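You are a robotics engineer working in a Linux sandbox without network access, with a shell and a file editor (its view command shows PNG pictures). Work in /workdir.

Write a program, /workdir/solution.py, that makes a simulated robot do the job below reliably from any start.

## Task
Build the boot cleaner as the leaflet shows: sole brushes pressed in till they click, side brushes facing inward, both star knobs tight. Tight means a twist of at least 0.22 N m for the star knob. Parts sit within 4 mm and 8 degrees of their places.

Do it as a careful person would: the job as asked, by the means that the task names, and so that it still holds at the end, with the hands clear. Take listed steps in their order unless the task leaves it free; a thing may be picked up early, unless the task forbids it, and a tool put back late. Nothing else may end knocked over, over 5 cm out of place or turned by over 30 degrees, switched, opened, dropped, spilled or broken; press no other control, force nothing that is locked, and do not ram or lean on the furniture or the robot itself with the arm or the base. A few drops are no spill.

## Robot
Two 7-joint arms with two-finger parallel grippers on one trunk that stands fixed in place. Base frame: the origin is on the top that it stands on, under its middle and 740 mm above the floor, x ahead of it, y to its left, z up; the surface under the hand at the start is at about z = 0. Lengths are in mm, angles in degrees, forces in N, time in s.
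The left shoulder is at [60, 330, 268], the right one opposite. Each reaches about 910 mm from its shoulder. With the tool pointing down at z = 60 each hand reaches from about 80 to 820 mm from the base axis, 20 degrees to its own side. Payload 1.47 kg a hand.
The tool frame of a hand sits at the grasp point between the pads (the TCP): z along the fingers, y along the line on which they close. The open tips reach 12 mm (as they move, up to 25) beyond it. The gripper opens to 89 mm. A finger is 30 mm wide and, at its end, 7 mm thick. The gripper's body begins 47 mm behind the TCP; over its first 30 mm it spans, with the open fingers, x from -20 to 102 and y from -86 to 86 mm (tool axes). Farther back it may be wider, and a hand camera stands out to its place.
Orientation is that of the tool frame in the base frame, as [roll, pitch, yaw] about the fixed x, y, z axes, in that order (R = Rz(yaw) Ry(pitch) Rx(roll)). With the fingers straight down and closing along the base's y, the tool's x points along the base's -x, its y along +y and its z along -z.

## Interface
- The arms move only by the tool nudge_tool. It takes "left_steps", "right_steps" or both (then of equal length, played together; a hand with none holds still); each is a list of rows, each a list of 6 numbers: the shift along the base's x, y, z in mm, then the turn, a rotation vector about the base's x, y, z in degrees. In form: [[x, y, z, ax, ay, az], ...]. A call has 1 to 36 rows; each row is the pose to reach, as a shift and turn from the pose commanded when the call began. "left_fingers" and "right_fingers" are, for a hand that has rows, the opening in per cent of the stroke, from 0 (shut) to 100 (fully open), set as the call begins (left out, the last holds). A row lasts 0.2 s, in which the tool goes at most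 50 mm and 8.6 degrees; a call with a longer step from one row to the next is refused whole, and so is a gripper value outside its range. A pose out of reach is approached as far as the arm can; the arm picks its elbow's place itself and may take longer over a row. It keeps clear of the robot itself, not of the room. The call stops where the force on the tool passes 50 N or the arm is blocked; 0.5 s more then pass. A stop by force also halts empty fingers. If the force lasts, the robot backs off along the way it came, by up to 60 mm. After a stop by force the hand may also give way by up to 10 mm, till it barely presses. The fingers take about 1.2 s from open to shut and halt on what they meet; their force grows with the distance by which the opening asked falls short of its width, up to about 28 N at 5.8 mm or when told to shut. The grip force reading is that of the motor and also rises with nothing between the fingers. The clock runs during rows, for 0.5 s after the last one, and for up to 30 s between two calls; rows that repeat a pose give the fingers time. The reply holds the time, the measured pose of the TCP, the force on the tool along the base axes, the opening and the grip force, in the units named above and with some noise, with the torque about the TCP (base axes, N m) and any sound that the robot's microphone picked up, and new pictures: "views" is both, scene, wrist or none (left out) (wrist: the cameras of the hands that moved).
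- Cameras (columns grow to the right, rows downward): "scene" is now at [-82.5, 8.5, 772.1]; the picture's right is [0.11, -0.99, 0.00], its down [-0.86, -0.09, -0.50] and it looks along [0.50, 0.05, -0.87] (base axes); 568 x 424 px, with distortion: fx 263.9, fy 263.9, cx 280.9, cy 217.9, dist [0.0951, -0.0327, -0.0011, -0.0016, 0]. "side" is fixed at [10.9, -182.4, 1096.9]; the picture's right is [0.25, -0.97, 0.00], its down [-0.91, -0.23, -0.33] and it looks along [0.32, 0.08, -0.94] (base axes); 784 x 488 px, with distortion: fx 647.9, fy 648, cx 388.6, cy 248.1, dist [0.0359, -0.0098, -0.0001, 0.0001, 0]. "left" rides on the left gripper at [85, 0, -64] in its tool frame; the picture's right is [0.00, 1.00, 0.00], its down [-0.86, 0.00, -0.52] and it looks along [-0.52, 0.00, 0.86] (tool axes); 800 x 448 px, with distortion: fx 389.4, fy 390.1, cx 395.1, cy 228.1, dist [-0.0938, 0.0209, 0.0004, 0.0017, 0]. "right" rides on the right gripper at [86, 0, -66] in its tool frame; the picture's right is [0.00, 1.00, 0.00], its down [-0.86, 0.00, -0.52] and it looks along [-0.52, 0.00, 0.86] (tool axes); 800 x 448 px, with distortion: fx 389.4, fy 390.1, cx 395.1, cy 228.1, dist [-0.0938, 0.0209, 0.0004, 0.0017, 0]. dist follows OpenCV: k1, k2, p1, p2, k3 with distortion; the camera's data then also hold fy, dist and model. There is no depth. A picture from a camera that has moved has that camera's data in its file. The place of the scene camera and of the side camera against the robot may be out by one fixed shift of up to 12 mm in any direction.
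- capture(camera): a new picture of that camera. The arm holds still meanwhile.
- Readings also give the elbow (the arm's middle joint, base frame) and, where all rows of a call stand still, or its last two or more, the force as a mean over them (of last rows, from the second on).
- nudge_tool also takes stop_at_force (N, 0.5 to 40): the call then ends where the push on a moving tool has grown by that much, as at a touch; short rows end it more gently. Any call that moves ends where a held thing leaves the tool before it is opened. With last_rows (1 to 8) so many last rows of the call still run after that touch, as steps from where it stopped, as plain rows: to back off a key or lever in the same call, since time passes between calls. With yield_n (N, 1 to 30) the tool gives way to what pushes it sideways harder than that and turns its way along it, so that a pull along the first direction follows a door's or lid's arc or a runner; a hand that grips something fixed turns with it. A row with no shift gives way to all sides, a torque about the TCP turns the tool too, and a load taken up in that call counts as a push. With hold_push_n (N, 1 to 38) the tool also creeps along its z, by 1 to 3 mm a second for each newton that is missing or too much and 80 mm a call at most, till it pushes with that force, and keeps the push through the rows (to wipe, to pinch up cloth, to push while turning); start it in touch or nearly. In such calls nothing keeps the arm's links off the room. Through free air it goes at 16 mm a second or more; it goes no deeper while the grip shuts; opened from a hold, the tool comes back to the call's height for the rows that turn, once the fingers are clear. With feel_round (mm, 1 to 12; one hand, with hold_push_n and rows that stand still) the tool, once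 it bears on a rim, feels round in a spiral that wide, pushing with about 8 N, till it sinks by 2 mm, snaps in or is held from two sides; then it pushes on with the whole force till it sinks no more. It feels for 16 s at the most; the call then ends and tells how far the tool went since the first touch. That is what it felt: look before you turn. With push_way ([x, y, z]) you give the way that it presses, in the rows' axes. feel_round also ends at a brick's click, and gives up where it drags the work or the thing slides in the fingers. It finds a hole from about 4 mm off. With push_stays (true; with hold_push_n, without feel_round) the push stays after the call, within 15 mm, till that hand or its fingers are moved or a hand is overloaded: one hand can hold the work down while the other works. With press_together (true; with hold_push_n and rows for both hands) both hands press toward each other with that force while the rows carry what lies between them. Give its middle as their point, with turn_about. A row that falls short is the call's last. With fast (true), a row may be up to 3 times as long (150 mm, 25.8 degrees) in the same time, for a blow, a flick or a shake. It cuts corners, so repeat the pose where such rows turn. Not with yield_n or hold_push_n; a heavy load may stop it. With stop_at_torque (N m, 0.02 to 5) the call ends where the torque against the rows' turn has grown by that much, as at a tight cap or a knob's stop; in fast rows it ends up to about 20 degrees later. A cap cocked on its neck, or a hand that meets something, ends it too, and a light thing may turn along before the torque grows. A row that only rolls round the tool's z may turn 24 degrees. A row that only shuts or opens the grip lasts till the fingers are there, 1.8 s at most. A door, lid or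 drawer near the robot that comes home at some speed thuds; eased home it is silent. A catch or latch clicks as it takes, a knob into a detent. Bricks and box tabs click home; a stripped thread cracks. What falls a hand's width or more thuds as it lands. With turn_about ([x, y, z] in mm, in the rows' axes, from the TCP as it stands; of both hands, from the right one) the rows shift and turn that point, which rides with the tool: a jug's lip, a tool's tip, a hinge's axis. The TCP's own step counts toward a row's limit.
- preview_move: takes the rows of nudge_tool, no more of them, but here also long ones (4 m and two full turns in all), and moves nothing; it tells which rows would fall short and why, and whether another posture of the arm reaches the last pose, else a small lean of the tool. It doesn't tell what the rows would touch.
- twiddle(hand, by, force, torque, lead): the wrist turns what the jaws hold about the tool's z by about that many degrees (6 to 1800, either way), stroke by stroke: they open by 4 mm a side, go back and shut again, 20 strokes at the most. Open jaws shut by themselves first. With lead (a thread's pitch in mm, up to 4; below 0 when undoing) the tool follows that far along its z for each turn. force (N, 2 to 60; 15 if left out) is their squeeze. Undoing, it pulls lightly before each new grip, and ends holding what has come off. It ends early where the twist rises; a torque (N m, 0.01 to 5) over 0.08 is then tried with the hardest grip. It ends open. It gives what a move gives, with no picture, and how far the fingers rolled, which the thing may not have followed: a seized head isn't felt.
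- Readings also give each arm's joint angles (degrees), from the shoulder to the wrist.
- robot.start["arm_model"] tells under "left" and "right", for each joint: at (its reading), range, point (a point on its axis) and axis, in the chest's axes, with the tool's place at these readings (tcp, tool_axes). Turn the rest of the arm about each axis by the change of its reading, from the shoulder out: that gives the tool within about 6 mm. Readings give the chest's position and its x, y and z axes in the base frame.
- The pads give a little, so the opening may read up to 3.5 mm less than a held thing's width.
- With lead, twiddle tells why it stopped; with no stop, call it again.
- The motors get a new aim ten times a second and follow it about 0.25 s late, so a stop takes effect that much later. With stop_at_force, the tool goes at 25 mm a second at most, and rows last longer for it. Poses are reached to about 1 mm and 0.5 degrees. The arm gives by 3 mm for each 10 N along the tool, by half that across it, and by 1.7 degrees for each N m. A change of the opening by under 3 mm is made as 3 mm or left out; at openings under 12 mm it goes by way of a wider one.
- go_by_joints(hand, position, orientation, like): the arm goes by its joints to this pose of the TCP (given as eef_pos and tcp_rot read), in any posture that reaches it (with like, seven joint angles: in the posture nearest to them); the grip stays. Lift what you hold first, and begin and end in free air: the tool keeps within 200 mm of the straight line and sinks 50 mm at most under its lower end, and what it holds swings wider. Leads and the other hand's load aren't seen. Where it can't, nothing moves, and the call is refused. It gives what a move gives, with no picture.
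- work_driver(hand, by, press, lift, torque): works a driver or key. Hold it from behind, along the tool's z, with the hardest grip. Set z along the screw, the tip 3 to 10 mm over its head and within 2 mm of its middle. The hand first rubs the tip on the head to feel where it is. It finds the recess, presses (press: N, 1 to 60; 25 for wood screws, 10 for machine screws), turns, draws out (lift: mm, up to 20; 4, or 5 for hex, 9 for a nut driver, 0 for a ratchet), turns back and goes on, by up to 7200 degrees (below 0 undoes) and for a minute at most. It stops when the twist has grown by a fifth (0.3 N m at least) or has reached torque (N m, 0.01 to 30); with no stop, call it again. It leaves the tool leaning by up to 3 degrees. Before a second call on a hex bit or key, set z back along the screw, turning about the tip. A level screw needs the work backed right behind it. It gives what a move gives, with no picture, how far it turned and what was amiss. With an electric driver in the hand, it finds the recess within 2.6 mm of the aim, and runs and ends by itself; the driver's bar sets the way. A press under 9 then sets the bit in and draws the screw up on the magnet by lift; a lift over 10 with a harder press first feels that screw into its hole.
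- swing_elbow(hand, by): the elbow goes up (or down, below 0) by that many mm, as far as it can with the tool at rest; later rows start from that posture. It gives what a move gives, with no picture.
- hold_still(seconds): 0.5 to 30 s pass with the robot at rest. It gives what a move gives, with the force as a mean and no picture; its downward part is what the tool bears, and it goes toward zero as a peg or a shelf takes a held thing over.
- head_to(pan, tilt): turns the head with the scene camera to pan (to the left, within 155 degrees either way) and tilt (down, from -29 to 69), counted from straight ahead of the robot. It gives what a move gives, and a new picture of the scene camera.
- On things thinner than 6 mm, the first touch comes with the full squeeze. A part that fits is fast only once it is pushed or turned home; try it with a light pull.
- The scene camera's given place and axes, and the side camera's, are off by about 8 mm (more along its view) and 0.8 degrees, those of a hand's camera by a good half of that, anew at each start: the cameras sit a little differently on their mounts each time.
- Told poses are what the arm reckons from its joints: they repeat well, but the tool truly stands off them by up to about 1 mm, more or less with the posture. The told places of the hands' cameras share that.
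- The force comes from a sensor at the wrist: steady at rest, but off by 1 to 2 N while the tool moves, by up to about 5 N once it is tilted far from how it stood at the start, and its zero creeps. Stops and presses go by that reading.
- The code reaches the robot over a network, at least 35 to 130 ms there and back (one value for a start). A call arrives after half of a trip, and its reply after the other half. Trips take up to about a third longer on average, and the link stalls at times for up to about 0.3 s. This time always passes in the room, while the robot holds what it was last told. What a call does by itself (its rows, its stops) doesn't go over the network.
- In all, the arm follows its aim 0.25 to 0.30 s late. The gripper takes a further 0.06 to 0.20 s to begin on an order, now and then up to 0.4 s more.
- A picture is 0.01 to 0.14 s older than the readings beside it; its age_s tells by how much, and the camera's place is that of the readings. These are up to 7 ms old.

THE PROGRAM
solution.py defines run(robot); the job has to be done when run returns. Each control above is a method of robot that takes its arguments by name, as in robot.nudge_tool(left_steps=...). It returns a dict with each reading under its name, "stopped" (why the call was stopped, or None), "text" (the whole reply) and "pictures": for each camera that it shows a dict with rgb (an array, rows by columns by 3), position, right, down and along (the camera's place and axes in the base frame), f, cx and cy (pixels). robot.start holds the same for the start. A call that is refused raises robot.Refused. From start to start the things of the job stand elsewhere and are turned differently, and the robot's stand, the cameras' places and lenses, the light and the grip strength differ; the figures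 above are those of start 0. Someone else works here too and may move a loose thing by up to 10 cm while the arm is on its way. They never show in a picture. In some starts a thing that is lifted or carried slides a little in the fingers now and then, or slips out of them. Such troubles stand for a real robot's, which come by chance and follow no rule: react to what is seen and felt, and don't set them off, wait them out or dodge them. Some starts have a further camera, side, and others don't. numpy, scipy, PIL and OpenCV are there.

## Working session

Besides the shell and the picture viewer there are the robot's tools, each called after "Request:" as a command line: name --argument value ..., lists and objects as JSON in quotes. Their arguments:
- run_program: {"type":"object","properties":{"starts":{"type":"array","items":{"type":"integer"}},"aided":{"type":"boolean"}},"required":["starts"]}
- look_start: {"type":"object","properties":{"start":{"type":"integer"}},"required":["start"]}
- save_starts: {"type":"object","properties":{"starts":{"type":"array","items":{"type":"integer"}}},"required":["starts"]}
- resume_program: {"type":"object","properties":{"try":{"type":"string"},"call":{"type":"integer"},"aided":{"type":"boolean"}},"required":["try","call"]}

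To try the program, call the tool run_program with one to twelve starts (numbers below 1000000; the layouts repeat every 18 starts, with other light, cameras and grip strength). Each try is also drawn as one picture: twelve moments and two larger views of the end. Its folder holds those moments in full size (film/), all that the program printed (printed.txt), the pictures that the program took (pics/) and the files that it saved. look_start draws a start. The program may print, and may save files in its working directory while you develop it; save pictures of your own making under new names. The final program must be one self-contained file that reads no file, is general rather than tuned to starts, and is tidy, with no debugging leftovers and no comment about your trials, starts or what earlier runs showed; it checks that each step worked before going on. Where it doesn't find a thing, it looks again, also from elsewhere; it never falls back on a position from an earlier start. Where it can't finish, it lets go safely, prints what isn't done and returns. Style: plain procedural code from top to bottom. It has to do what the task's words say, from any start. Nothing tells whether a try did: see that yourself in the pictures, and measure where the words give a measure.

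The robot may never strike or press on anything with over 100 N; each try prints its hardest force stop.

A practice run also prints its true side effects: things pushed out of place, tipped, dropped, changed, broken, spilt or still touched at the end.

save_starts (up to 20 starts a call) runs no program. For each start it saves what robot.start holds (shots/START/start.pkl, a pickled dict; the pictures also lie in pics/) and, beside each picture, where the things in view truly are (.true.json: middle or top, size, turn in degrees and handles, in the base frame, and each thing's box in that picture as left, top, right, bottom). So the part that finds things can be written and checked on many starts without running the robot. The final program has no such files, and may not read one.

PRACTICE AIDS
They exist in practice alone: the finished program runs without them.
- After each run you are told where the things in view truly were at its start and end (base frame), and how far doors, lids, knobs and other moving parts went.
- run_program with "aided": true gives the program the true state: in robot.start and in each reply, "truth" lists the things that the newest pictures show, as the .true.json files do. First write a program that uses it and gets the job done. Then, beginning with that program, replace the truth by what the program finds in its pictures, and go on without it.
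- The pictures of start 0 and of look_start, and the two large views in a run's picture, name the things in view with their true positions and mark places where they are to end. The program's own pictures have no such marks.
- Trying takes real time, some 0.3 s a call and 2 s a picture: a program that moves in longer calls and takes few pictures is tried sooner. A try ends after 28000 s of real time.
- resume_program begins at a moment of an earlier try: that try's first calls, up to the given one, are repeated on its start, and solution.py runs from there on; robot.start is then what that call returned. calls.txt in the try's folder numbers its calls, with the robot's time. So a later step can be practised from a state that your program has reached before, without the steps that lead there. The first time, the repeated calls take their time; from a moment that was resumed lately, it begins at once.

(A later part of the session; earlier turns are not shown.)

```bash
cd /workdir && cat src/c_view.py src/d_find.py
```

```text
# ---------------------------------------------------------------- pictures

def make_view(w, hand, picture):
    """A hand camera's picture, with the pose that the robot tells for the camera."""
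    told = np.eye(4)
    left, _, right = np.linalg.svd(np.transpose([picture["right"], picture["down"], picture["along"]]))
    told[:3, :3], told[:3, 3] = left @ right, picture["position"]
    colour = cv2.GaussianBlur(picture["rgb"].astype(np.float32), (0, 0), 0.8) / 255
    view = SimpleNamespace(hand=hand, picture=picture, told=told, colour=colour, tool=tool_pose(w, hand),
                           opening=opening(w, hand), classes=None)
    blank_robot(w, view)
    return view


def eye_of(w, view):
    return view.told @ w.mount[view.hand]


def project(view, eye, points):
    """The pixels of points in the base frame, seen from the camera pose `eye`."""
    picture = view.picture
    seen = (points - eye[:3, 3]) @ eye[:3, :3]
    depth = np.maximum(seen[..., 2], 1.0)
    x, y = seen[..., 0] / depth, seen[..., 1] / depth
    k1, k2, p1, p2, k3 = picture["dist"]
    r2 = np.minimum(x * x + y * y, 2.5)
    bulge = 1 + r2 * (k1 + r2 * (k2 + r2 * k3))
    return np.stack([picture["f"] * (x * bulge + 2 * p1 * x * y + p2 * (r2 + 2 * x * x)) + picture["cx"],
                     picture["fy"] * (y * bulge + 2 * p2 * x * y + p1 * (r2 + 2 * y * y)) + picture["cy"]], -1)


def sample(image, pixels, way=cv2.INTER_LINEAR):
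    return cv2.remap(image, pixels.astype(np.float32), None, way)


def blank_out(w, view, frame, solids, margin):
    """Marks the pixels that these solids cover as telling nothing."""
    eye, covered = eye_of(w, view), np.zeros(view.free.shape, np.uint8)
    for solid in solids:
        ends = carry(frame, corners(solid))
        points = np.vstack([np.linspace(one, other, 7) for one, other in itertools.combinations(ends, 2)])
        points = points[(points - eye[:3, 3]) @ eye[:3, 2] > 15]
        if len(points):
            cv2.fillConvexPoly(covered, cv2.convexHull(project(view, eye, points).astype(np.int32)), 1)
    view.free[cv2.dilate(covered, np.ones((margin, margin), np.uint8)) > 0] = 0


def blank_robot(w, view):
    view.free = np.ones(view.colour.shape[:2], np.float32)
    blank_out(w, view, view.tool, finger_solids(view.opening), 9 if view.hand in w.calibrated else 37)
    for member in w.trunk:
        blank_out(w, view, member.frame, member.solids, 3)


def ramp(value, start, end):
    return np.clip((value - start) / (end - start), 0, 1)


def classes_of(w, view):
    """How well each pixel fits each class, by its colour against the table's.

    Black and tawny are bristles. In strong light both wood and metal come out white.
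    """
    if view.classes is None:
        grid = np.moveaxis(np.mgrid[80:700:6, -600:600:6, 0:1][..., 0], 0, -1)
        pixels = project(view, eye_of(w, view), grid)
        logs = np.log(view.colour + 0.04)
        table = sample(logs, pixels)[sample(view.free, pixels) > 0.99]
        tint = table @ [-0.5, 1, -0.5]
        table = np.median(table[tint < np.percentile(tint, 25) + 0.04], axis=0)
        r, g, b = np.moveaxis(logs - table, -1, 0)
        light, warmth, tint = (r + g + b) / 3, r - b, g - (r + b) / 2
        white = ramp(light, 0.15, 0.3) * ramp(logs[..., 0] - logs[..., 2], 0.16, 0.08)
        red = ramp(tint, -0.12, -0.25)
        wood = ramp(warmth + 0.6 * light, 0.12, 0.3) * ramp(warmth, -0.2, -0.1) * (1 - red) * (1 - white)
        green = ramp(tint, 0.03, 0.08) * ramp(g - r, 0.05, 0.15) * (1 - wood)
        dark = ramp(light, -0.35, -1.2) * (1 - green)
        metal = np.maximum(white, ramp(warmth, -0.05, -0.14) * (1 - green) * (1 - dark) * (1 - wood))
        tuft = np.ones((2 * int(2600 / max(view.told[2, 3], 150)) + 1,) * 2, np.uint8)
        rough = cv2.morphologyEx(light, cv2.MORPH_CLOSE, tuft) - cv2.morphologyEx(light, cv2.MORPH_OPEN, tuft)
        black = cv2.morphologyEx(dark * ramp(warmth, 0.7, 0.45) * (1 - red), cv2.MORPH_CLOSE, tuft)
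        tawny = cv2.morphologyEx(ramp(warmth, 0.3, 0.6) * (1 - red), cv2.MORPH_CLOSE, tuft) * ramp(rough, 0.15, 0.45)
        view.classes = dict(green=green, red=red, wood=np.maximum(wood, white), metal=metal, dark=dark, black=black,
                            tawny=tawny)
    return view.classes


# ---------------------------------------------------------------- finding things

# What each thing looks like from above. A cue is a class of colour at a height: it fills the first
# rectangles (x0, x1, y0, y1) and is missing from the second ones.
CUES = {
    "foot": [("green", 10, [(-95, 82, -132, 132)],
              [(-116, -102, -135, 135), (89, 103, -135, 135), (-98, 85, 139, 153), (-98, 85, -153, -139)])],
    "leaflet": [("metal", 5, [(-95, -50, -205, 205)], [(-130, -100, -210, 210)]),
                ("metal", 25, [(-95, -65, 150, 205)], [(-95, -65, 214, 250)]),
                ("metal", 25, [(-95, -65, -205, -150)], [(-95, -65, -250, -214)])],
    "sole brush": [("black", 28, [(-62, 62, -14, 14)], [(-70, 70, 25, 33), (-70, 70, -33, -25)]),
                   ("black", 28, [(-64, -46, -14, 14)], [(-86, -74, -16, 16)]),
                   ("black", 28, [(46, 64, -14, 14)], [(74, 86, -16, 16)])],
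    "mud bar": [("metal", 45, [(-88, 88, -2, 2)], [(-88, 88, 6, 12), (-88, 88, -12, -6)]),
                ("metal", 45, [(-88, -70, -2, 2), (70, 88, -2, 2)], [(-108, -94, -2, 2), (94, 108, -2, 2)])],
    "rest": [("wood", 12, [(-56, 56, 7, 17), (-56, 56, -17, -7)], [(-56, 56, 26, 34), (-56, 56, -34, -26)]),
             ("metal", 51, [(-88, 88, -2, 2)], [(-88, 88, 6, 12), (-88, 88, -12, -6)]),
             ("metal", 51, [(-88, -70, -2, 2), (70, 88, -2, 2)], [(-108, -94, -2, 2), (94, 108, -2, 2)])],
    "side brush": [("wood", 85, [(-68, 68, -13, 13)], [(-70, 70, -40, -20), (-90, -74, -15, 15), (74, 90, -15, 15)]),
                   ("wood", 85, [(-14, -7, -10, 10), (7, 14, -10, 10), (-7, 7, 7, 12), (-7, 7, -12, -7)], [(-2, 2, -2, 2)]),
                   ("tawny", 62, [(-60, 60, 22, 38)], [(-60, 60, 50, 58), (-60, 60, -34, -18)])],
    "rain cover": [("metal", 15, [(-68, 68, -17, 17)], [(-70, 70, 23, 31), (-70, 70, -31, -23)]),
                   ("metal", 15, [(-68, -54, -17, 17), (54, 68, -17, 17)], [(-84, -74, -19, 19), (74, 84, -19, 19)]),
                   ("dark", 15, [(-2, 2, -2, 2)], [(-14, -7, -10, 10), (7, 14, -10, 10)])],
    "star knob": [("red", 20, [(-11, 11, -11, 11)],
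                   [(-28, -21, -20, 20), (21, 28, -20, 20), (-20, 20, 21, 28), (-20, 20, -28, -21)])],
}
TABLE = (20, 720, -660, 660)
# The turns about its length at which a fallen part comes to rest, and the colours of its solids.
LIES = {"sole brush": (0, -82, 180), "mud bar": (0, 90), "side brush": (0, -52, -90, 90),
        "rain cover": (0, 90, 180), "star knob": (0, 54, 90, 180)}
COLOURS = {"sole brush": {"wood": [0], "black": [1]}, "mud bar": {"metal": [0]}, "star knob": {"red": [0]},
           "side brush": {"wood": [0], "tawny": [2]}, "rain cover": {"metal": [0, 2, 3]}}


def lying(kind, lie):
    """The frame of a part that lies on the table, turned about its length."""
    frame = pose(roll=lie)
    return raised(frame, -min(carry(frame, corners(solid))[:, 2].min() for solid in SHAPES[kind]) if lie else 0)


def cues_of(kind, lie):
    if not lie:
        return CUES[kind]
    cues, frame = [], lying(kind, lie)
    for name, numbers in COLOURS[kind].items():
        ends = carry(frame, np.vstack([corners(SHAPES[kind][number]) for number in numbers]))
        (x0, y0, _), (x1, y1, top) = ends.min(axis=0), ends.max(axis=0)
        middle, sky = carry(inv(frame), [[0, (y0 + y1) / 2, top], [0, (y0 + y1) / 2, 999]])
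        if len(COLOURS[kind]) == 1 or not hidden(middle[None], sky, SHAPES[kind])[0]:
            ring = [(x0 - 14, x0 - 5, y0, y1), (x1 + 5, x1 + 14, y0, y1), (x0, x1, y0 - 14, y0 - 5),
                    (x0, x1, y1 + 5, y1 + 14)]
            cues.append((name, top, [(x0 + 2, x1 - 2, y0 + 2, y1 - 2)], ring))
    return cues


def top_view(w, views, name, height, xs, ys):
    """A class of colour on a level plane, as the mean over the pictures; undecided where none shows it."""
    grid = np.stack(np.meshgrid(xs, ys, [height], indexing="ij"), -1)[:, :, 0]
    total = weights = np.zeros(grid.shape[:2])
    for view in views:
        eye = eye_of(w, view)
        pixels = project(view, eye, grid)
        weight = sample(view.free, pixels) * (eye[2, 3] / np.linalg.norm(grid - eye[:3, 3], axis=2)) ** 8
        total, weights = total + weight * sample(classes_of(w, view)[name], pixels), weights + weight
    return ((total + 0.0008) / (weights + 0.002)).astype(np.float32)


def stencil(inside, outside, yaw, cell):
    """The kernel that takes the mean over some rectangles less the mean over others."""
    half = int(max(np.hypot(max(-x0, x1), max(-y0, y1)) for x0, x1, y0, y1 in inside + outside) / cell) + 2
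    grid = np.moveaxis(np.mgrid[-half:half + 1, -half:half + 1], 0, -1) * cell @ pose(yaw=yaw)[:2, :2]
    x, y = grid[..., 0], grid[..., 1]
    inner, outer = (sum(ramp(np.min([x - x0, x1 - x, y - y0, y1 - y], axis=0), -cell / 2, cell / 2)
                        for x0, x1, y0, y1 in rectangles) for rectangles in (inside, outside))
    return (inner / inner.sum() - outer / outer.sum()).astype(np.float32)


def find(w, views, kind, count=1, area=TABLE, lie=0, floor=0):
    """The likeliest places of a kind of thing within an area, as (likeness, frame)."""
    cell = 5.0 if kind in ("foot", "leaflet") else 2.0
    rim, cues = 50 * cell, cues_of(kind, lie)
    xs, ys = np.arange(area[0] - rim, area[1] + rim, cell), np.arange(area[2] - rim, area[3] + rim, cell)
    maps = [top_view(w, views, name, floor + height, xs, ys) for name, height, _, _ in cues]
    best, best_yaw = np.zeros((2, len(xs), len(ys)))
    span = 360 if lie % 180 else {"star knob": 1, "side brush": 360, "leaflet": 360}.get(kind, 180)
    for yaw in np.arange(0, span, 2 if kind in ("mud bar", "rest") else 4):
        fits = [cv2.filter2D(image, -1, stencil(inside, outside, yaw, cell))
                for image, (_, _, inside, outside) in zip(maps, cues)]
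        likeness = (np.mean(fits, axis=0) + np.min(fits, axis=0)) / 2
        best_yaw[likeness > best] = yaw
        best = np.maximum(best, likeness)
    x, y = np.meshgrid(xs, ys, indexing="ij")
    best[(x < area[0]) | (x > area[1]) | (y < area[2]) | (y > area[3])] = 0
    found = []
    for _ in range(count):
        at = np.unravel_index(best.argmax(), best.shape)
        frame = pose(x[at], y[at], floor, best_yaw[at])
        found.append((best[at], frame @ lying(kind, lie)))
        along, across = np.moveaxis((np.stack([x - x[at], y - y[at]], -1)) @ frame[:2, :2], -1, 0)
        best[(abs(along) < (32 if kind == "star knob" else 120)) & (abs(across) < 36)] = 0
    return found


def find_edges(image, pixels, normals, reach):
    """How far along its normal the nearest strong edge lies from each pixel, and how strong it is."""
    steps = np.arange(-reach - 1, reach + 1.1, 0.5)
    lines = pixels[:, None] + steps[:, None] * normals[:, None]
    beside = normals[:, None, ::-1] * [1.5, -1.5]
    profile = sum(sample(image, lines + k * beside, cv2.INTER_CUBIC) for k in (-1, 0, 1)) / 3
    slope = np.linalg.norm(np.atleast_3d(profile[:, 2:] - profile[:, :-2]), axis=2)
    before, here, after = slope[:, :-2], slope[:, 1:-1], slope[:, 2:]
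    peaks = here * (here >= before) * (here >= after)
    at = np.arange(len(pixels)), np.argmax(peaks * np.exp(-0.5 * (steps[2:-2] / reach) ** 2), axis=1)
    shift = 0.25 * (before - after)[at] / ((before - 2 * here + after)[at] - 1e-9)
    level = np.atleast_3d(profile[:, 2:-2]).mean(axis=2)[at]
    return steps[2:-2][at[1]] + np.clip(shift, -0.25, 0.25), peaks[at] / (abs(level) + 0.04)


def match_edges(view, eye, frame, solids, others, reach, image):
    """Pairs the visible edge points of solids with edges in a picture, and tells how clear each edge is."""
    local_eye = carry(inv(frame), eye[:3, 3])
    points, ways = edge_points(solids, local_eye)
    placed = carry(frame, points)
    pixels = project(view, eye, placed)
    shown = ~hidden(points, local_eye, solids) & (sample(view.free, pixels[None])[0] > 0.99)
    shown &= np.all((pixels > 3) & (pixels < np.subtract(view.free.shape[::-1], 4)), axis=1)
    for other in others:
        back = inv(other.frame)
        shown &= ~hidden(carry(back, placed), carry(back, eye[:3, 3]), other.solids)
    points, pixels = points[shown], pixels[shown]
    normals = (project(view, eye, carry(frame, points + 0.1 * ways[shown])) - pixels)[:, ::-1] * [1, -1]
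    normals /= np.linalg.norm(normals, axis=1, keepdims=True) + 1e-9
    offsets, strength = find_edges(image, pixels, normals, reach) if shown.any() else np.zeros((2, 0))
    return SimpleNamespace(points=points, pixels=pixels + offsets[:, None] * normals, normals=normals,
                           clarity=np.sqrt(ramp(strength, 0.02, 0.2)))


def fit(w, views, frame, solids, slack, reaches=(6, 4, 3, 2), others=(), name=None, calibrate=False):
    """Lays the edges of solids on the edges in pictures.

    The slack tells how far the frame may shift (along, across, up) and turn. With a name, only the
    outline of that class of colour counts. With calibrate, the seat of the camera on its hand is
    fitted too. Gives the frame, and the share of the visible edge points that lie on a clear edge.
    """
    hand, share, axes = views[0].hand, 0.0, level(frame)
    slack = np.concatenate([slack, np.multiply([8, 8, 12, 1, 1, 1], calibrate)])
    mounts, guess = dict(w.mount), np.zeros(np.count_nonzero(slack))

    def unpack(values):
        change = np.zeros(12)
        change[slack > 0] = values * slack[slack > 0]
        eyes = [view.told @ mounts[view.hand] @ shift_and_turn(change[6:]) for view in views]
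        return axes @ shift_and_turn(change[:6]) @ inv(axes) @ frame, eyes

    def misses(values):
        placed, eyes = unpack(values)
        return np.concatenate([np.sum((project(view, eye, carry(placed, match.points)) - match.pixels) * match.normals, 1)
                               for view, eye, match in zip(views, eyes, matches)])

    for reach in reaches:
        placed, eyes = unpack(guess)
        matches = [match_edges(view, eye, placed, solids, others, reach,
                               classes_of(w, view)[name] if name else view.colour) for view, eye in zip(views, eyes)]
        miss, clarity = misses(guess), np.concatenate([match.clarity for match in matches])
        for _ in range(4):
            slopes = np.transpose([(misses(guess + step) - miss) / 1e-3 for step in np.eye(len(guess)) * 1e-3])
            weighted = slopes.T * clarity / (1 + (miss / max(0.6, reach / 3)) ** 2)
            guess = guess - np.linalg.solve(weighted @ slopes + np.eye(len(guess)), weighted @ miss + guess)
            miss = misses(guess)
        share = np.sum(clarity[abs(miss) < 1.2]) / max(len(miss), 30)
    placed, eyes = unpack(guess)
    if calibrate:
        w.mount[hand] = inv(views[0].told) @ eyes[0]
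    return placed, share
```

```bash
cd /workdir && cat src/e_plan.py
```

```text
# ---------------------------------------------------------------- planning

# The parts in the leaflet's order. width: between the pads; tips: height of the finger tips over the
# part's underside; offset: of the grip along the part; release: the opening to let go with; entry and
# bottom: heights of the underside where the part first meets its seat and where it comes to rest;
# leeway: how far above the bottom it still counts as in.
PARTS = {
    "sole brush": SimpleNamespace(width=42, tips=8.5, offset=32, release=48, entry=20, bottom=13.3, leeway=1.5,
                                  seats=[pose(0, y) for y in (0, -56, 56)]),
    "mud bar": SimpleNamespace(width=6, tips=22, offset=25, release=14, entry=40, bottom=PLATE_TOP, leeway=2.5,
                               seats=[pose(-87.5, 0, 0, 90)]),
    "side brush": SimpleNamespace(width=30, tips=72, offset=0, release=50, entry=ROD_TOP, bottom=PLATE_TOP, leeway=3,
                                  seats=[pose(0, -ROD), pose(0, ROD, 0, 180)]),
    "rain cover": SimpleNamespace(width=38, tips=2.5, offset=0, release=56, entry=97, bottom=85, leeway=3,
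                                  seats=[pose(0, -ROD), pose(0, ROD)]),
    "star knob": SimpleNamespace(width=35.5, tips=7, offset=0, release=52, entry=ROD_TOP, bottom=107, leeway=3,
                                 seats=[pose(0, -ROD), pose(0, ROD)]),
}
HOVER = 110.0  # how far back from its grip the hand looks at a part
BACK = pose(z=-HOVER)


def seated(w, kind=None):
    """The parts that are built in, at their places in the base frame."""
    return [thing(its_kind, w.foot.frame @ place) for its_kind, place in w.built if kind in (None, its_kind)]


def free_seats(w, kind):
    taken = [place for its_kind, place in w.built if its_kind == kind]
    return [seat for seat in PARTS[kind].seats if all(apart(seat, at_height(place, 0))[0] > 20 for place in taken)]


def surroundings(w, but=None):
    """All that stands about on the table, apart from the foot and what is built onto it."""
    return [other for other in w.loose if other is not but and other is not w.held] + list(w.fixed.values())


def obstacles(w, but=None):
    return surroundings(w, but) + ([w.foot] + seated(w) if w.foot else [])


def hand_points(width, held=None):
    """Points that fill the hand and the part that it holds, in the tool's frame."""
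    points = filling(HAND + finger_solids(width))
    return points if held is None else np.vstack([points, carry(held.grip, filling(held.solids))])


def space_for(w, tool, points, others):
    """The room that the hand's points have among the others and the robot's trunk; none below the table."""
    placed = carry(tool, points)
    return room(placed, others + w.trunk) if placed[:, 2].min() > 0.5 else -40.0


def strain(w, hand, tool):
    """How far a pose is from where the arm works best."""
    bearing, distance = bearing_of(w, hand, tool)
    return abs(distance - 380) / 20 + abs(wrap(yaw_of(tool) - bearing)) / 30 + tilt_of(tool @ FLIP) / 5


def waypoint(w, hand, tool, height):
    """The pose above this one, and clear of the arm's own shoulder, from which the arm can swing."""
    out = tool[:2, 3] - shoulder(w, hand)
    out *= max(200 / np.linalg.norm(out) - 1, 0)
    return pose(*out, max(height - tool[2, 3], 0)) @ tool


def reaches(w, hand, tools, swivel):
    """Whether the arm gets to all these poses, and up and away from the last, with this roll of the forearm."""
    if min(bearing_of(w, other_hand(hand), tool)[1] for tool in tools) < 220:
        return False
    postures = (posture(w, hand, tool, swivel) for tool in tools + [waypoint(w, hand, tools[-1], 260)])
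    return all(angles is not None and abs(angles[6]) < 165 for angles in postures)


def turns_of(kind):
    """The turns about its upright axis after which a part is as before."""
    return {"star knob": range(0, 360, 60), "side brush": (0,)}.get(kind, (0, 180))


def free_places(w, kind):
    """The frames, in the foot's, that a part of the kind can still take. The middle sole brush leads."""
    seats = free_seats(w, kind)[:None if w.built else 1]
    return [seat @ pose(z=PARTS[kind].bottom, yaw=turn) for seat in seats for turn in turns_of(kind)]


def seats_for(w, hand, part, grip, swivel):
    """The free places on the foot that suit this hand and grip, the best first."""
    choice, points = [], hand_points(PARTS[part.kind].release)
    for place in free_places(w, part.kind):
        tool = w.foot.frame @ place @ inv(grip)
        space = space_for(w, tool, points, surroundings(w, part))
        if space > 5 and reaches(w, hand, [tool], swivel):
            choice.append((strain(w, hand, tool) - min(space, 25), place))
    return [place for _, place in sorted(choice, key=first)]


def open_spots(w):
    """Places on that stretch of the table where the things were laid out, with the free room round each."""
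    points = np.vstack([carry(other.frame, filling(other.solids)) for other in obstacles(w)])[:, :2]
    return [(pose(x, y), np.linalg.norm(points - (x, y), axis=1).min())
            for x, y in itertools.product(range(170, 600, 20), np.arange(*w.stretch, 20))]


def spots_for(w):
    """Frames in which to put the held part down, the best first: upright if the hand allows, and handy to take anew."""
    part, hand = w.held, w.hand
    others, outline = obstacles(w), filling([box(-75, 75, -45, 45, 0, 10)])
    points, grasp = hand_points(part.width + 16), inv(part.grip)
    across = (pose(roll=-part.side) @ grasp)[:2, 1]
    square = pose(yaw=-np.degrees(np.arctan2(across[0], -across[1]))) @ pose(roll=-part.side)
    for pitch in (0, 12, -12, 54, -54, 90, -90, 102, -102) if part.kind == "star knob" else (0,):
        stance = pose(pitch=pitch) @ square
        stance = raised(stance, -min(carry(stance, filling(part.solids))[:, 2].min(), 0))
        if carry(stance @ grasp, points)[:, 2].min() < -2:
            continue
        choice = []
        for (spot, free), turn in itertools.product(open_spots(w), range(-180, 180, 30)):
            bearing, distance = bearing_of(w, hand, spot)
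            frame = spot @ pose(yaw=bearing + turn)
            if 270 < distance < 560 and free > 45:
                way, turning = apart(frame @ stance @ grasp, w.aim[hand])
                choice.append((way / 15 + turning / 20 - room(carry(frame, outline), others), frame @ stance))
        for _, frame in sorted(choice, key=first)[:150]:
            tool, anew = frame @ grasp, thing(part.kind, level(frame))
            if space_for(w, raised(tool, 3), points, others) > 8 and reaches(w, hand, [tool], w.swivel):
                if tilt_of(frame) > 20 or choose_grasp(w, [anew], (0,), 50):
                    yield frame


def grasp_on(kind, side=0, turn=0, offset=None, lean=0, rise=0):
    """A way to hold a part: the tool's pose in the part's frame, and the width between the pads.

    The side tells from where the hand comes, as a turn about the part's length from its top. The
    turn tells at which end the camera is, and the lean tips the hand about the line of its pads.
    """
    data = PARTS[kind]
    tips, middle, width = data.tips, 0.0, data.width
    if side:
        ends = [carry(pose(roll=-side), corners(solid)) for solid in SHAPES[kind]]
        heights = np.vstack(ends)[:, 2]
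        tips = max(heights.max() - 20, heights.min() + 1)
        across = np.vstack([solid for solid in ends if solid[:, 2].max() > tips])[:, 1]
        middle, width = (across.min() + across.max()) / 2, np.ptp(across)
    tips += rise + 12 * abs(np.sin(np.radians(lean)))
    frame = pose(roll=side) @ pose(0, middle, tips, turn) @ pose(data.offset if offset is None else offset)
    return SimpleNamespace(tool=frame @ FLIP @ pose(pitch=lean) @ pose(z=-tip_length(width)), width=width, side=side)


def grasps_of(part):
    """The ways to take a part as it lies, as (awkwardness, grasp). Only those with none serve to build with."""
    kind, tilt = part.kind, tilt_of(part.frame)
    if kind == "star knob" and tilt > 25:
        uphill = np.degrees(np.arctan2(part.frame[2, 1], part.frame[2, 0]))
        turns = range(0, 360, 180 if tilt < 160 else 30)
        for turn, lean, depth in itertools.product(turns, range(-180, 180, 10), (9, 3)):
            tool = pose(z=18, yaw=uphill + turn) @ FLIP @ pose(pitch=lean) @ pose(z=depth - tip_length(35.5))
            if tilt_of(part.frame @ tool @ FLIP) < 62:
                yield 110 + abs(lean) - depth, SimpleNamespace(tool=tool, width=35.5, side=0)
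        return
    own, exact = PARTS[kind].offset, part.exact and tilt < 1
    turns, offsets = (range(0, 360, 30), {0}) if kind == "star knob" else ((0, 180), {own, -50, -25, 0, 25, 50})
    for side in (0, 90, -90, 180):
        if tilt_of(part.frame @ pose(roll=side)) < (40 if side else 60):
            for turn, offset, lean, rise in itertools.product(turns, sorted(offsets), (0, -14, 14, -26, 26), (0, 4)):
                awkward = 100 + abs(side) + abs(lean) / 2 + abs(offset - 25 * bool(side)) / 3 + 3 * rise
                plain = exact and (offset, lean, rise) == (own, 0, 0)
                yield 0 if plain else awkward, grasp_on(kind, side, turn, offset, lean, rise)


def has_failed(w, hand, swivel, tool):
    return any(way == (hand, swivel) and np.all(apart(tool, old) < [10, 6]) for way, old in w.failed)


def choose_grasp(w, parts, swivels=(0, -168, 168), limit=np.inf):
    """The best way to take one of these parts that hasn't failed yet and costs less than the limit, or None."""
    best = None
    ways = [(awkward, part, grasp) for part in parts for awkward, grasp in grasps_of(part) if awkward < limit]
    for (awkward, part, grasp), extra in itertools.product(sorted(ways, key=first), (24, 12, 6)):
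        least, width = awkward + (24 - extra) / 2, min(grasp.width + extra, FULL_OPENING)
        if least >= limit or width < grasp.width + 2:
            continue
        tool, points, others = part.frame @ grasp.tool, hand_points(width), obstacles(w, part)
        space = min(space_for(w, tool @ pose(z=-back), points, others) for back in (0, HOVER / 2, HOVER))
        for hand, swivel in itertools.product(HANDS, swivels) if space > -4 else ():
            cost = least + 2 * max(22 - space, 0) + 60 * (space < 2) + strain(w, hand, tool) + 5 * (hand != w.hand)
            cost += {0: 0, -168: 25, 168: 35}[swivel]
            if cost < limit and not has_failed(w, hand, swivel, tool) and reaches(w, hand, [tool, tool @ BACK], swivel):
                direct = not awkward and bool(seats_for(w, hand, part, inv(grasp.tool), swivel))
                cost += 0 if direct or awkward else 100
                if cost < limit:
                    limit = cost
                    best = SimpleNamespace(part=part, hand=hand, swivel=swivel, grasp=grasp, width=width, direct=direct)
    return best


def meetings_for(w, grasp):
    """Frames in which to hold a part out, so that both hands slant down toward it from their own sides."""
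    part, giver, taker = w.held, w.hand, other_hand(w.hand)
    tools = {giver: inv(part.grip), taker: grasp.tool}
    up, left = -tools["left"][:3, 2] - tools["right"][:3, 2], tools["right"][:3, 2] - tools["left"][:3, 2]
    stance = np.eye(4)
    stance[:3, :3] = Rotation.align_vectors([[0, 0, 1], [0, 1, 0]], [up, left])[0].as_matrix()
    points = np.vstack([carry(tool, hand_points(70)) for tool in tools.values()] + [filling(part.solids)])
    tops, choice = skyline(obstacles(w)), []
    for x, y, turn in itertools.product(range(300, 500, 40), range(-120, 121, 40), (-40, -20, 0, 20, 40)):
        frame = raised(clear_of(tops, pose(x, y, 0, turn) @ stance, points), 10)
        choice.append((frame[2, 3] + abs(y) / 5 + abs(turn) / 2, frame))
    for _, frame in sorted(choice, key=first):
        if all(reaches(w, hand, [frame @ tool, frame @ tool @ BACK], 0) for hand, tool in tools.items()):
            if not has_failed(w, taker, 0, frame @ grasp.tool):
                yield frame
```

```bash
cd /workdir && cat src/f_see.py
```

```text
# ---------------------------------------------------------------- getting about

def travel(w, hand, goal, swivel=0, width=None):
    """Raises an empty hand, swings it over by the joints and lowers it to the goal. Tells whether it got there."""
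    points, others = hand_points(max(opening(w, hand), width or 0)), obstacles(w) + w.trunk
    for floor in (165, 245, 325):
        start, end = (waypoint(w, hand, tool, floor) for tool in (w.aim[hand], goal))
        angles = posture(w, hand, end, swivel)
        if angles is None:
            continue
        if width is not None or apart(start, w.aim[hand])[0] > 3:
            move(w, hand, start, width=width)
        path = (forward(w, hand, between)[0] for between in np.linspace(joints(w, hand), angles, 16))
        if min(room(carry(tool, points), others) for tool in path) < (15 if floor < 300 else 0):
            continue
        if swing(w, hand, end, angles) and in_reach(w, hand, goal):
            return apart(end, goal)[0] < 1 or move(w, hand, goal, step=30)
    return False


def ways_to(w, goal):
    """Ways to carry the held part to above the goal, the best first: just clear of the things, and off the trunk."""
    hand, start = w.hand, w.aim[w.hand]
    ends = [posture(w, hand, tool, w.swivel) for tool in (start, goal)]
    if ends[1] is None:
        return []
    ends[0] = joints(w, hand) if ends[0] is None else ends[0]
    coarse = [forward(w, hand, angles)[0] for angles in np.linspace(*ends, 9)]
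    count = int(max(sum(map(apart, coarse, coarse[1:])) / [22, 7.5])) + 2
    direct = [forward(w, hand, angles)[0] for angles in np.linspace(*ends, count)]
    aside = np.cross(goal[:3, 3] - start[:3, 3], [0, 0, 1])
    aside /= max(np.linalg.norm(aside), 200)
    tops, points, ways = skyline(obstacles(w)), hand_points(w.held.width, w.held), []
    held = carry(w.held.grip, filling(w.held.solids))
    for bulge in (0, 50, -50, 100, -100, 150, -150):
        bows = bulge * np.sin(np.linspace(0, np.pi, count))
        path = [clear_of(tops, pose(*aside * bow) @ tool, points) for tool, bow in zip(direct, bows)]
        heights = np.array([start[2, 3]] + [tool[2, 3] for tool in path] + [goal[2, 3]])
        heights = np.minimum(np.maximum.accumulate(heights)[2:], np.maximum.accumulate(heights[::-1])[:1:-1])
        path = [at_height(tool, z) for tool, z in zip(path, heights)]
        gaps = np.array([room(carry(tool, held), w.trunk) for tool in path])
        if gaps.min() > min(25, gaps[0] - 3, gaps[-1] - 3):
            ways.append((heights.mean() + abs(bulge) / 6 + 3 * (40 - gaps.min()), path))
    return [path for _, path in sorted(ways, key=first)]


def haul(w, goal):
    """Carries the held part to the goal, if there is a way that the arm can go. Tells whether it got there."""
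    for path in ways_to(w, goal):
        if in_reach(w, w.hand, *path, goal):
            return move(w, w.hand, *path, step=36) and move(w, w.hand, goal, step=5, stop_at_force=15)
    return False


def park(w, hand):
    """Brings a hand to its own side, out of the other's way. Tells whether it is there."""
    side = HANDS[hand]
    goal = pose(260, 700 * side, 380, 60 * side) @ FLIP
    return apart(w.aim[hand], goal)[0] < 20 or travel(w, hand, goal)


def use(w, hand):
    """Makes this the hand that works, and parks the other one."""
    w.hand = hand
    if not park(w, other_hand(hand)):
        raise Trouble(f"the {other_hand(hand)} hand can't get out of the way")


# ---------------------------------------------------------------- looking

FLAT = (10, 10, 0, 0, 0, 10)  # the slack of a thing that stands on something known
FREE = (5, 5, 3, 5, 5, 5)
HINT = 0.28  # the likeness from which a place is worth a closer look
SURE = 0.82  # the score from which a part counts as found: its share of matching edges plus half its likeness
SURVEYS = (  # x, y, yaw and pitch of the left hand; the right hand mirrors them
    ((380, 470, -90, 28), (500, 380, 0, 28), (330, 260, 90, 28), (250, 130, 0, 20), (480, 60, -90, 28)),
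    ((260, 560, 60, 24), (520, 480, -60, 28), (560, 200, 70, 30), (280, 340, -20, 14), (330, 40, -70, 24)),
)


def look(w):
    w.reply = {**w.reply, **w.robot.capture(camera=w.hand)}
    return make_view(w, w.hand, w.reply["pictures"][w.hand])


def look_from(w, hand, goals):
    """A picture from each of these poses that the hand gets to, with its fingers shut."""
    use(w, hand)
    return [look(w) for goal in goals if travel(w, hand, goal, width=0 if opening(w, hand) > 1 else None)]


def look_round(w, places):
    """Pictures of the table from above, by both hands."""
    views = []
    for hand in (w.hand, other_hand(w.hand)):
        side = HANDS[hand]
        views += look_from(w, hand, [pose(x, y * side, 390, yaw * side) @ FLIP @ pose(pitch=pitch)
                                     for x, y, yaw, pitch in places])
    return views


def look_about(w, frame):
    """Pictures of a place on the table from several sides."""
    views, place, points = [], pose(*frame[:2, 3]), hand_points(0)
    for hand in sorted(HANDS, key=lambda name: abs(bearing_of(w, name, place)[1] - 380) + 60 * (name != w.hand)):
        last = -np.inf
        for turn, pitch in itertools.product(range(-150, 181, 30), (5, 25, -10)):
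            tool = place @ pose(yaw=bearing_of(w, hand, place)[0] + turn) @ FLIP @ pose(pitch=pitch) @ pose(60, 0, -200)
            if turn > last + 60 and space_for(w, tool, points, obstacles(w)) > 30 and reaches(w, hand, [tool], 0):
                seen = look_from(w, hand, [tool])
                views, last = views + seen, turn if seen else last
        if len(views) > 2:
            break
    return views


def best_fit(w, views, starts, solids, slack, reaches=(6, 4, 3, 2), others=()):
    return max((fit(w, views, start, solids, slack, reaches, others) for start in starts), key=second)


def settle(w, views, kind, frame, others=()):
    """Fits a part that lies as the frame tells, from about where it is."""
    if kind == "star knob" and 20 < tilt_of(frame) < 160:
        middle = pose(*carry(frame, [0, 0, 15]))
        starts = [middle @ pose(yaw=turn) @ inv(middle) @ frame @ pose(yaw=spin)
                  for turn in range(0, 360, 30) for spin in (0, 30)]
        return best_fit(w, views, starts, SHAPES[kind], FREE, (12, 9, 6, 4, 3, 2), others)
    nudges = {"star knob": [pose(yaw=turn) for turn in (-20, 0, 20)],
              "sole brush": [pose(x, yaw=turn) for x in (-4, 0, 4) for turn in (-2, 2)]}.get(kind, [pose()])
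    return best_fit(w, views, [frame @ nudge for nudge in nudges], SHAPES[kind], FLAT, (8, 5, 3, 2), others)


def calibrate(w, hand, views):
    """Looks at the foot from several sides, and fits its place together with the camera's seat on the hand."""
    views += look_from(w, hand, [pose(*w.foot.frame[:2, 3], height, yaw * HANDS[hand]) @ FLIP @ pose(pitch=10)
                                 for height, yaw in ((290, -130), (190, -130), (190, -40), (190, 50), (290, 80))])
    own = [view for view in views if view.hand == hand]
    frame, _ = fit(w, own, w.foot.frame, [PLATE], FLAT, (30, 15, 8, 5), name="green", calibrate=True)
    frame, _ = best_fit(w, own, [frame, frame @ pose(-13, yaw=180)], FOOT, FLAT, (4, 3))
    w.foot.frame, share = fit(w, own, frame, FOOT, FLAT, (4, 3, 2, 2), calibrate=True)
    if share < 0.55:
        raise Trouble(f"the {hand} hand's pictures of the foot don't agree")
    w.calibrated.add(hand)
    for view in own:
        blank_robot(w, view)


def list_parts(w, views):
    """Finds the parts as they are laid out. Tells whether none is missing."""
    for view in views if "leaflet" in w.fixed else ():
        blank_out(w, view, w.fixed["leaflet"].frame, SHAPES["leaflet"], 3)
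    w.loose = []
    for kind, data in PARTS.items():
        in_rest, found = kind == "mud bar", []
        for likeness, frame in find(w, views, "rest" if in_rest else kind, len(data.seats) + 2):
            frame, share = settle(w, views, kind, raised(frame, 6 * in_rest))
            if likeness > HINT and share + likeness / 2 > SURE:
                found.append((share + likeness / 2, thing(kind, frame)))
        w.loose += [part for _, part in sorted(found, key=first)[-len(data.seats):]]
        if in_rest and found:
            w.fixed["rest"] = thing("rest", at_height(w.loose[-1].frame, 0))
    ys = [part.frame[1, 3] for part in w.loose] + list(w.stretch)
    w.stretch = min(ys), max(ys)
    return len(w.loose) == sum(len(data.seats) for data in PARTS.values())


def survey(w):
    """Finds the foot, the leaflet and the loose parts; looks again from elsewhere while any is missing."""
    views = []
    for hand in HANDS:
        move(w, hand, at_height(w.aim[hand], 400))
    for places in SURVEYS:
        views += look_round(w, places)
        likeness, frame = find(w, views, "leaflet")[0]
        if likeness > 0.45:
            w.fixed["leaflet"] = thing("leaflet", frame)
        if w.foot is None:
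            likeness, frame = find(w, views, "foot")[0]
            if likeness < 0.6:
                continue
            w.foot = thing("foot", frame)
            for hand in (w.hand, other_hand(w.hand)):
                calibrate(w, hand, views)
        if list_parts(w, views):
            return
    if w.foot is None:
        raise Trouble("the foot isn't to be seen")


def around(frame, by):
    x, y = frame[:2, 3]
    return x - by, x + by, y - by, y + by


def is_known(w, kind, frame, but=None):
    """Whether another part of the kind is known to be at this frame."""
    return any(other is not but and other.kind == kind and np.linalg.norm((other.frame - frame)[:2, 3]) < 20
               for other in w.loose + seated(w))


def guesses(w, views, kind, area):
    """Ways in which a stray part may lie in an area, as (score, part): in a seat, on the table or on other things."""
    others, solids, points = obstacles(w), SHAPES[kind], filling(SHAPES[kind], 6)
    for place in free_places(w, kind):
        seat = w.foot.frame @ place
        likeness = find(w, views, kind, 1, around(seat, 4), 0, seat[2, 3])[0][0]
        if likeness > HINT:
            slack = (1, 1, 4, 0, 0, 15) if kind == "star knob" else (1, 1, 0, 0, 0, 1)
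            frame, share = fit(w, views, seat, solids, slack, (5, 3, 2), others)
            if share > 0.5 and apart(frame, at_height(seat, frame[2, 3]))[0] < 3:
                yield share + likeness / 2 + 0.03, thing(kind, frame, place=place)
    for lie, floor in itertools.product(LIES[kind], (0, 18, 45, 97)):
        for likeness, frame in find(w, views, kind, 3, area, lie, floor):
            if likeness < HINT or is_known(w, kind, frame) or floor and room(carry(frame, points), others) > 20:
                continue
            frame, share = settle(w, views, kind, frame, others)
            if not floor and room(carry(frame, points), others) > -2:
                yield share + likeness / 2, thing(kind, frame)
                continue
            frame, share = fit(w, views, come_to_rest(kind, frame, others), solids, FREE, (8, 5, 3, 2), others)
            sunk = max(-room(carry(frame, points), others), -carry(frame, points)[:, 2].min(), 0)
            afloat = np.mean(carry(frame, points) - carry(come_to_rest(kind, frame, others), points), axis=0)[2]
            yield share + likeness / 2 - 0.05 - 0.02 * max(sunk, abs(afloat) - 2), thing(kind, frame, exact=False)


def identify(w, views, kind, area, least=SURE):
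    """A part of the kind that the pictures show in an area and that isn't known yet, or None."""
    score, part = max(guesses(w, views, kind, area) if views else (), key=first, default=(0, None))
    return part if score > least else None


def search(w, kind, last):
    """Finds a missing part: looks first where it last was, and then all over the table."""
    part = None if last is None else identify(w, look_about(w, last), kind, around(last, 170))
    for places in SURVEYS:
        rough = None if part else identify(w, look_round(w, places), kind, TABLE, 0.55)
        if rough:
            part = identify(w, look_about(w, rough.frame), kind, around(rough.frame, 60))
    if part is None:
        raise Trouble(f"a {kind} isn't to be found")
    return part


def see_part(w, part):
    """Finds an upright part again in a picture from above it, and notes where it is now. Tells whether it is there."""
    view, kind, others = look(w), part.kind, obstacles(w, part)
    frame, share = settle(w, [view], kind, part.frame, others)
    found = [frame for likeness, frame in find(w, [view], kind, 3, around(part.frame, 130), 0, part.frame[2, 3])
             if likeness > 0.5 and not is_known(w, kind, frame, part)]
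    nearest = min(found, key=lambda frame: apart(frame, part.frame)[0], default=None)
    if nearest is not None:
        again = settle(w, [view], kind, nearest, others)
        frame, share = again if apart(nearest, frame)[0] > 8 or again[1] > share else (frame, share)
    if share < 0.35:
        return False
    part.frame = min((frame @ pose(yaw=turn) for turn in turns_of(kind)), key=lambda frame: apart(frame, part.frame)[1])
    return True


def see_between(w, part, grasp):
    """Measures how a part sits between the shut pads, which have squared it up, and notes its edges in the picture.

    Tells how well the picture shows the part there.
    """
    view, grip = look(w), inv(grasp.tool)
    grip[[0, 2], 3] = (inv(view.tool) @ part.frame)[[0, 2], 3]
    slack = (3, 3, 0, 0, 0, 10) if part.kind == "star knob" else (3, 1, 0, 0, 0, 0)
    starts = [view.tool @ pose(x) @ grip for x in (0, -2, 2, -4, 4, -6, 6)]
    frame, share = best_fit(w, [view], starts, part.solids, slack)
    grip[0, 3] = (inv(view.tool) @ frame)[0, 3] if share > 0.35 else grip[0, 3]
    part.marks = match_edges(view, eye_of(w, view), frame, part.solids, (), 3, view.colour)
    shown = view.free > 0
    if part.kind == "sole brush" and not grasp.side:
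        blank_out(w, view, frame, [box(-62, 62, -15, 15, 37, 38)], 1)
    part.marks.bristles = shown & (view.free == 0)
    part.marks.grain = grain(view)[part.marks.bristles]
    part.grip, part.width, part.side = grip, opening(w, w.hand), grasp.side
    return share


def grain(view):
    grey = np.log(view.colour.mean(axis=2) + 0.04)
    return grey - cv2.GaussianBlur(grey, (0, 0), 4)


def grip_holds(view, marks):
    """Whether the held part's edges, along and across it, and its bristles show where they did when it was taken."""
    offsets = find_edges(view.colour, marks.pixels, marks.normals, 6)[0]
    clear, across = marks.clarity > 0.4, abs(marks.normals[:, 1]) > 0.7
    if any(np.median(abs(offsets[group])) > 2.5 for group in (clear & across, clear & ~across) if group.sum() > 2):
        return False
    now, shifts = grain(view), itertools.product(range(-2, 3), repeat=2)
    return not marks.bristles.any() or any(
        np.corrcoef(marks.grain, np.roll(now, shift, (0, 1))[marks.bristles])[0, 1] > 0.45 for shift in shifts)


def see_foot(w, view):
    """Measures the foot's place, past what is held and what is built onto it. Tells whether it was there."""
    blank_out(w, view, view.tool @ w.held.grip, w.held.solids, 15)
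    frame, share = fit(w, [view], w.foot.frame, FOOT, (5, 5, 0, 0, 0, 0), (9, 6, 4, 3, 2),
                       seated(w) + surroundings(w))
    if share > 0.48:
        w.foot.frame = frame
    return share > 0.48


def locate_foot(w, views):
    """The foot's frame near its old one, going by its plate and by the last long part built on; and the fit's share."""
    old, fits = w.foot.frame, []
    marks = [("foot", pose())] + [(kind, place) for kind, place in w.built if kind != "star knob"][-1:]
    for kind, place in marks:
        for _, found in find(w, views, kind, 2, around(old @ place, 150), 0, place[2, 3]):
            starts = [found @ turn @ inv(place) for turn in (pose(), pose(-13 * (kind == "foot"), yaw=180))]
            start = min(starts, key=lambda frame: apart(frame, old)[1])
            others = [thing(its_kind, start @ its_place) for its_kind, its_place in w.built]
            fits.append(fit(w, views, start, FOOT, FLAT, (14, 9, 6, 4, 3, 2), others))
    return max(fits, key=second)


def find_foot_again(w):
    """Looks for the foot from higher up, with the part in hand. Tells whether it has been moved."""
    views, old, above = [], w.foot.frame, raised(w.aim[w.hand], 140)
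    for goal in (above, above @ pose(yaw=40), above @ pose(yaw=-40)):
        if in_reach(w, w.hand, goal) and move(w, w.hand, goal, step=30):
            views.append(look(w))
            blank_out(w, views[-1], views[-1].tool @ w.held.grip, w.held.solids, 15)
    frame, share = locate_foot(w, views) if views else (old, 0)
    if share > 0.55:
        w.foot.frame = frame
    return apart(old, w.foot.frame)[0] > 4


def see_seated(w, part, place):
    """Whether a picture shows the part in its place on the foot."""
    view, frame = look(w), w.foot.frame @ place
    starts = [frame @ pose(yaw=turn) for turn in ((-20, 0, 20) if part.kind == "star knob" else (0,))]
    found, share = best_fit(w, [view], starts, part.solids, (3, 3, 1, 0, 0, 10), (8, 5, 3, 2), obstacles(w, part))
    return share > 0.35 and apart(found, frame)[0] < 4
```

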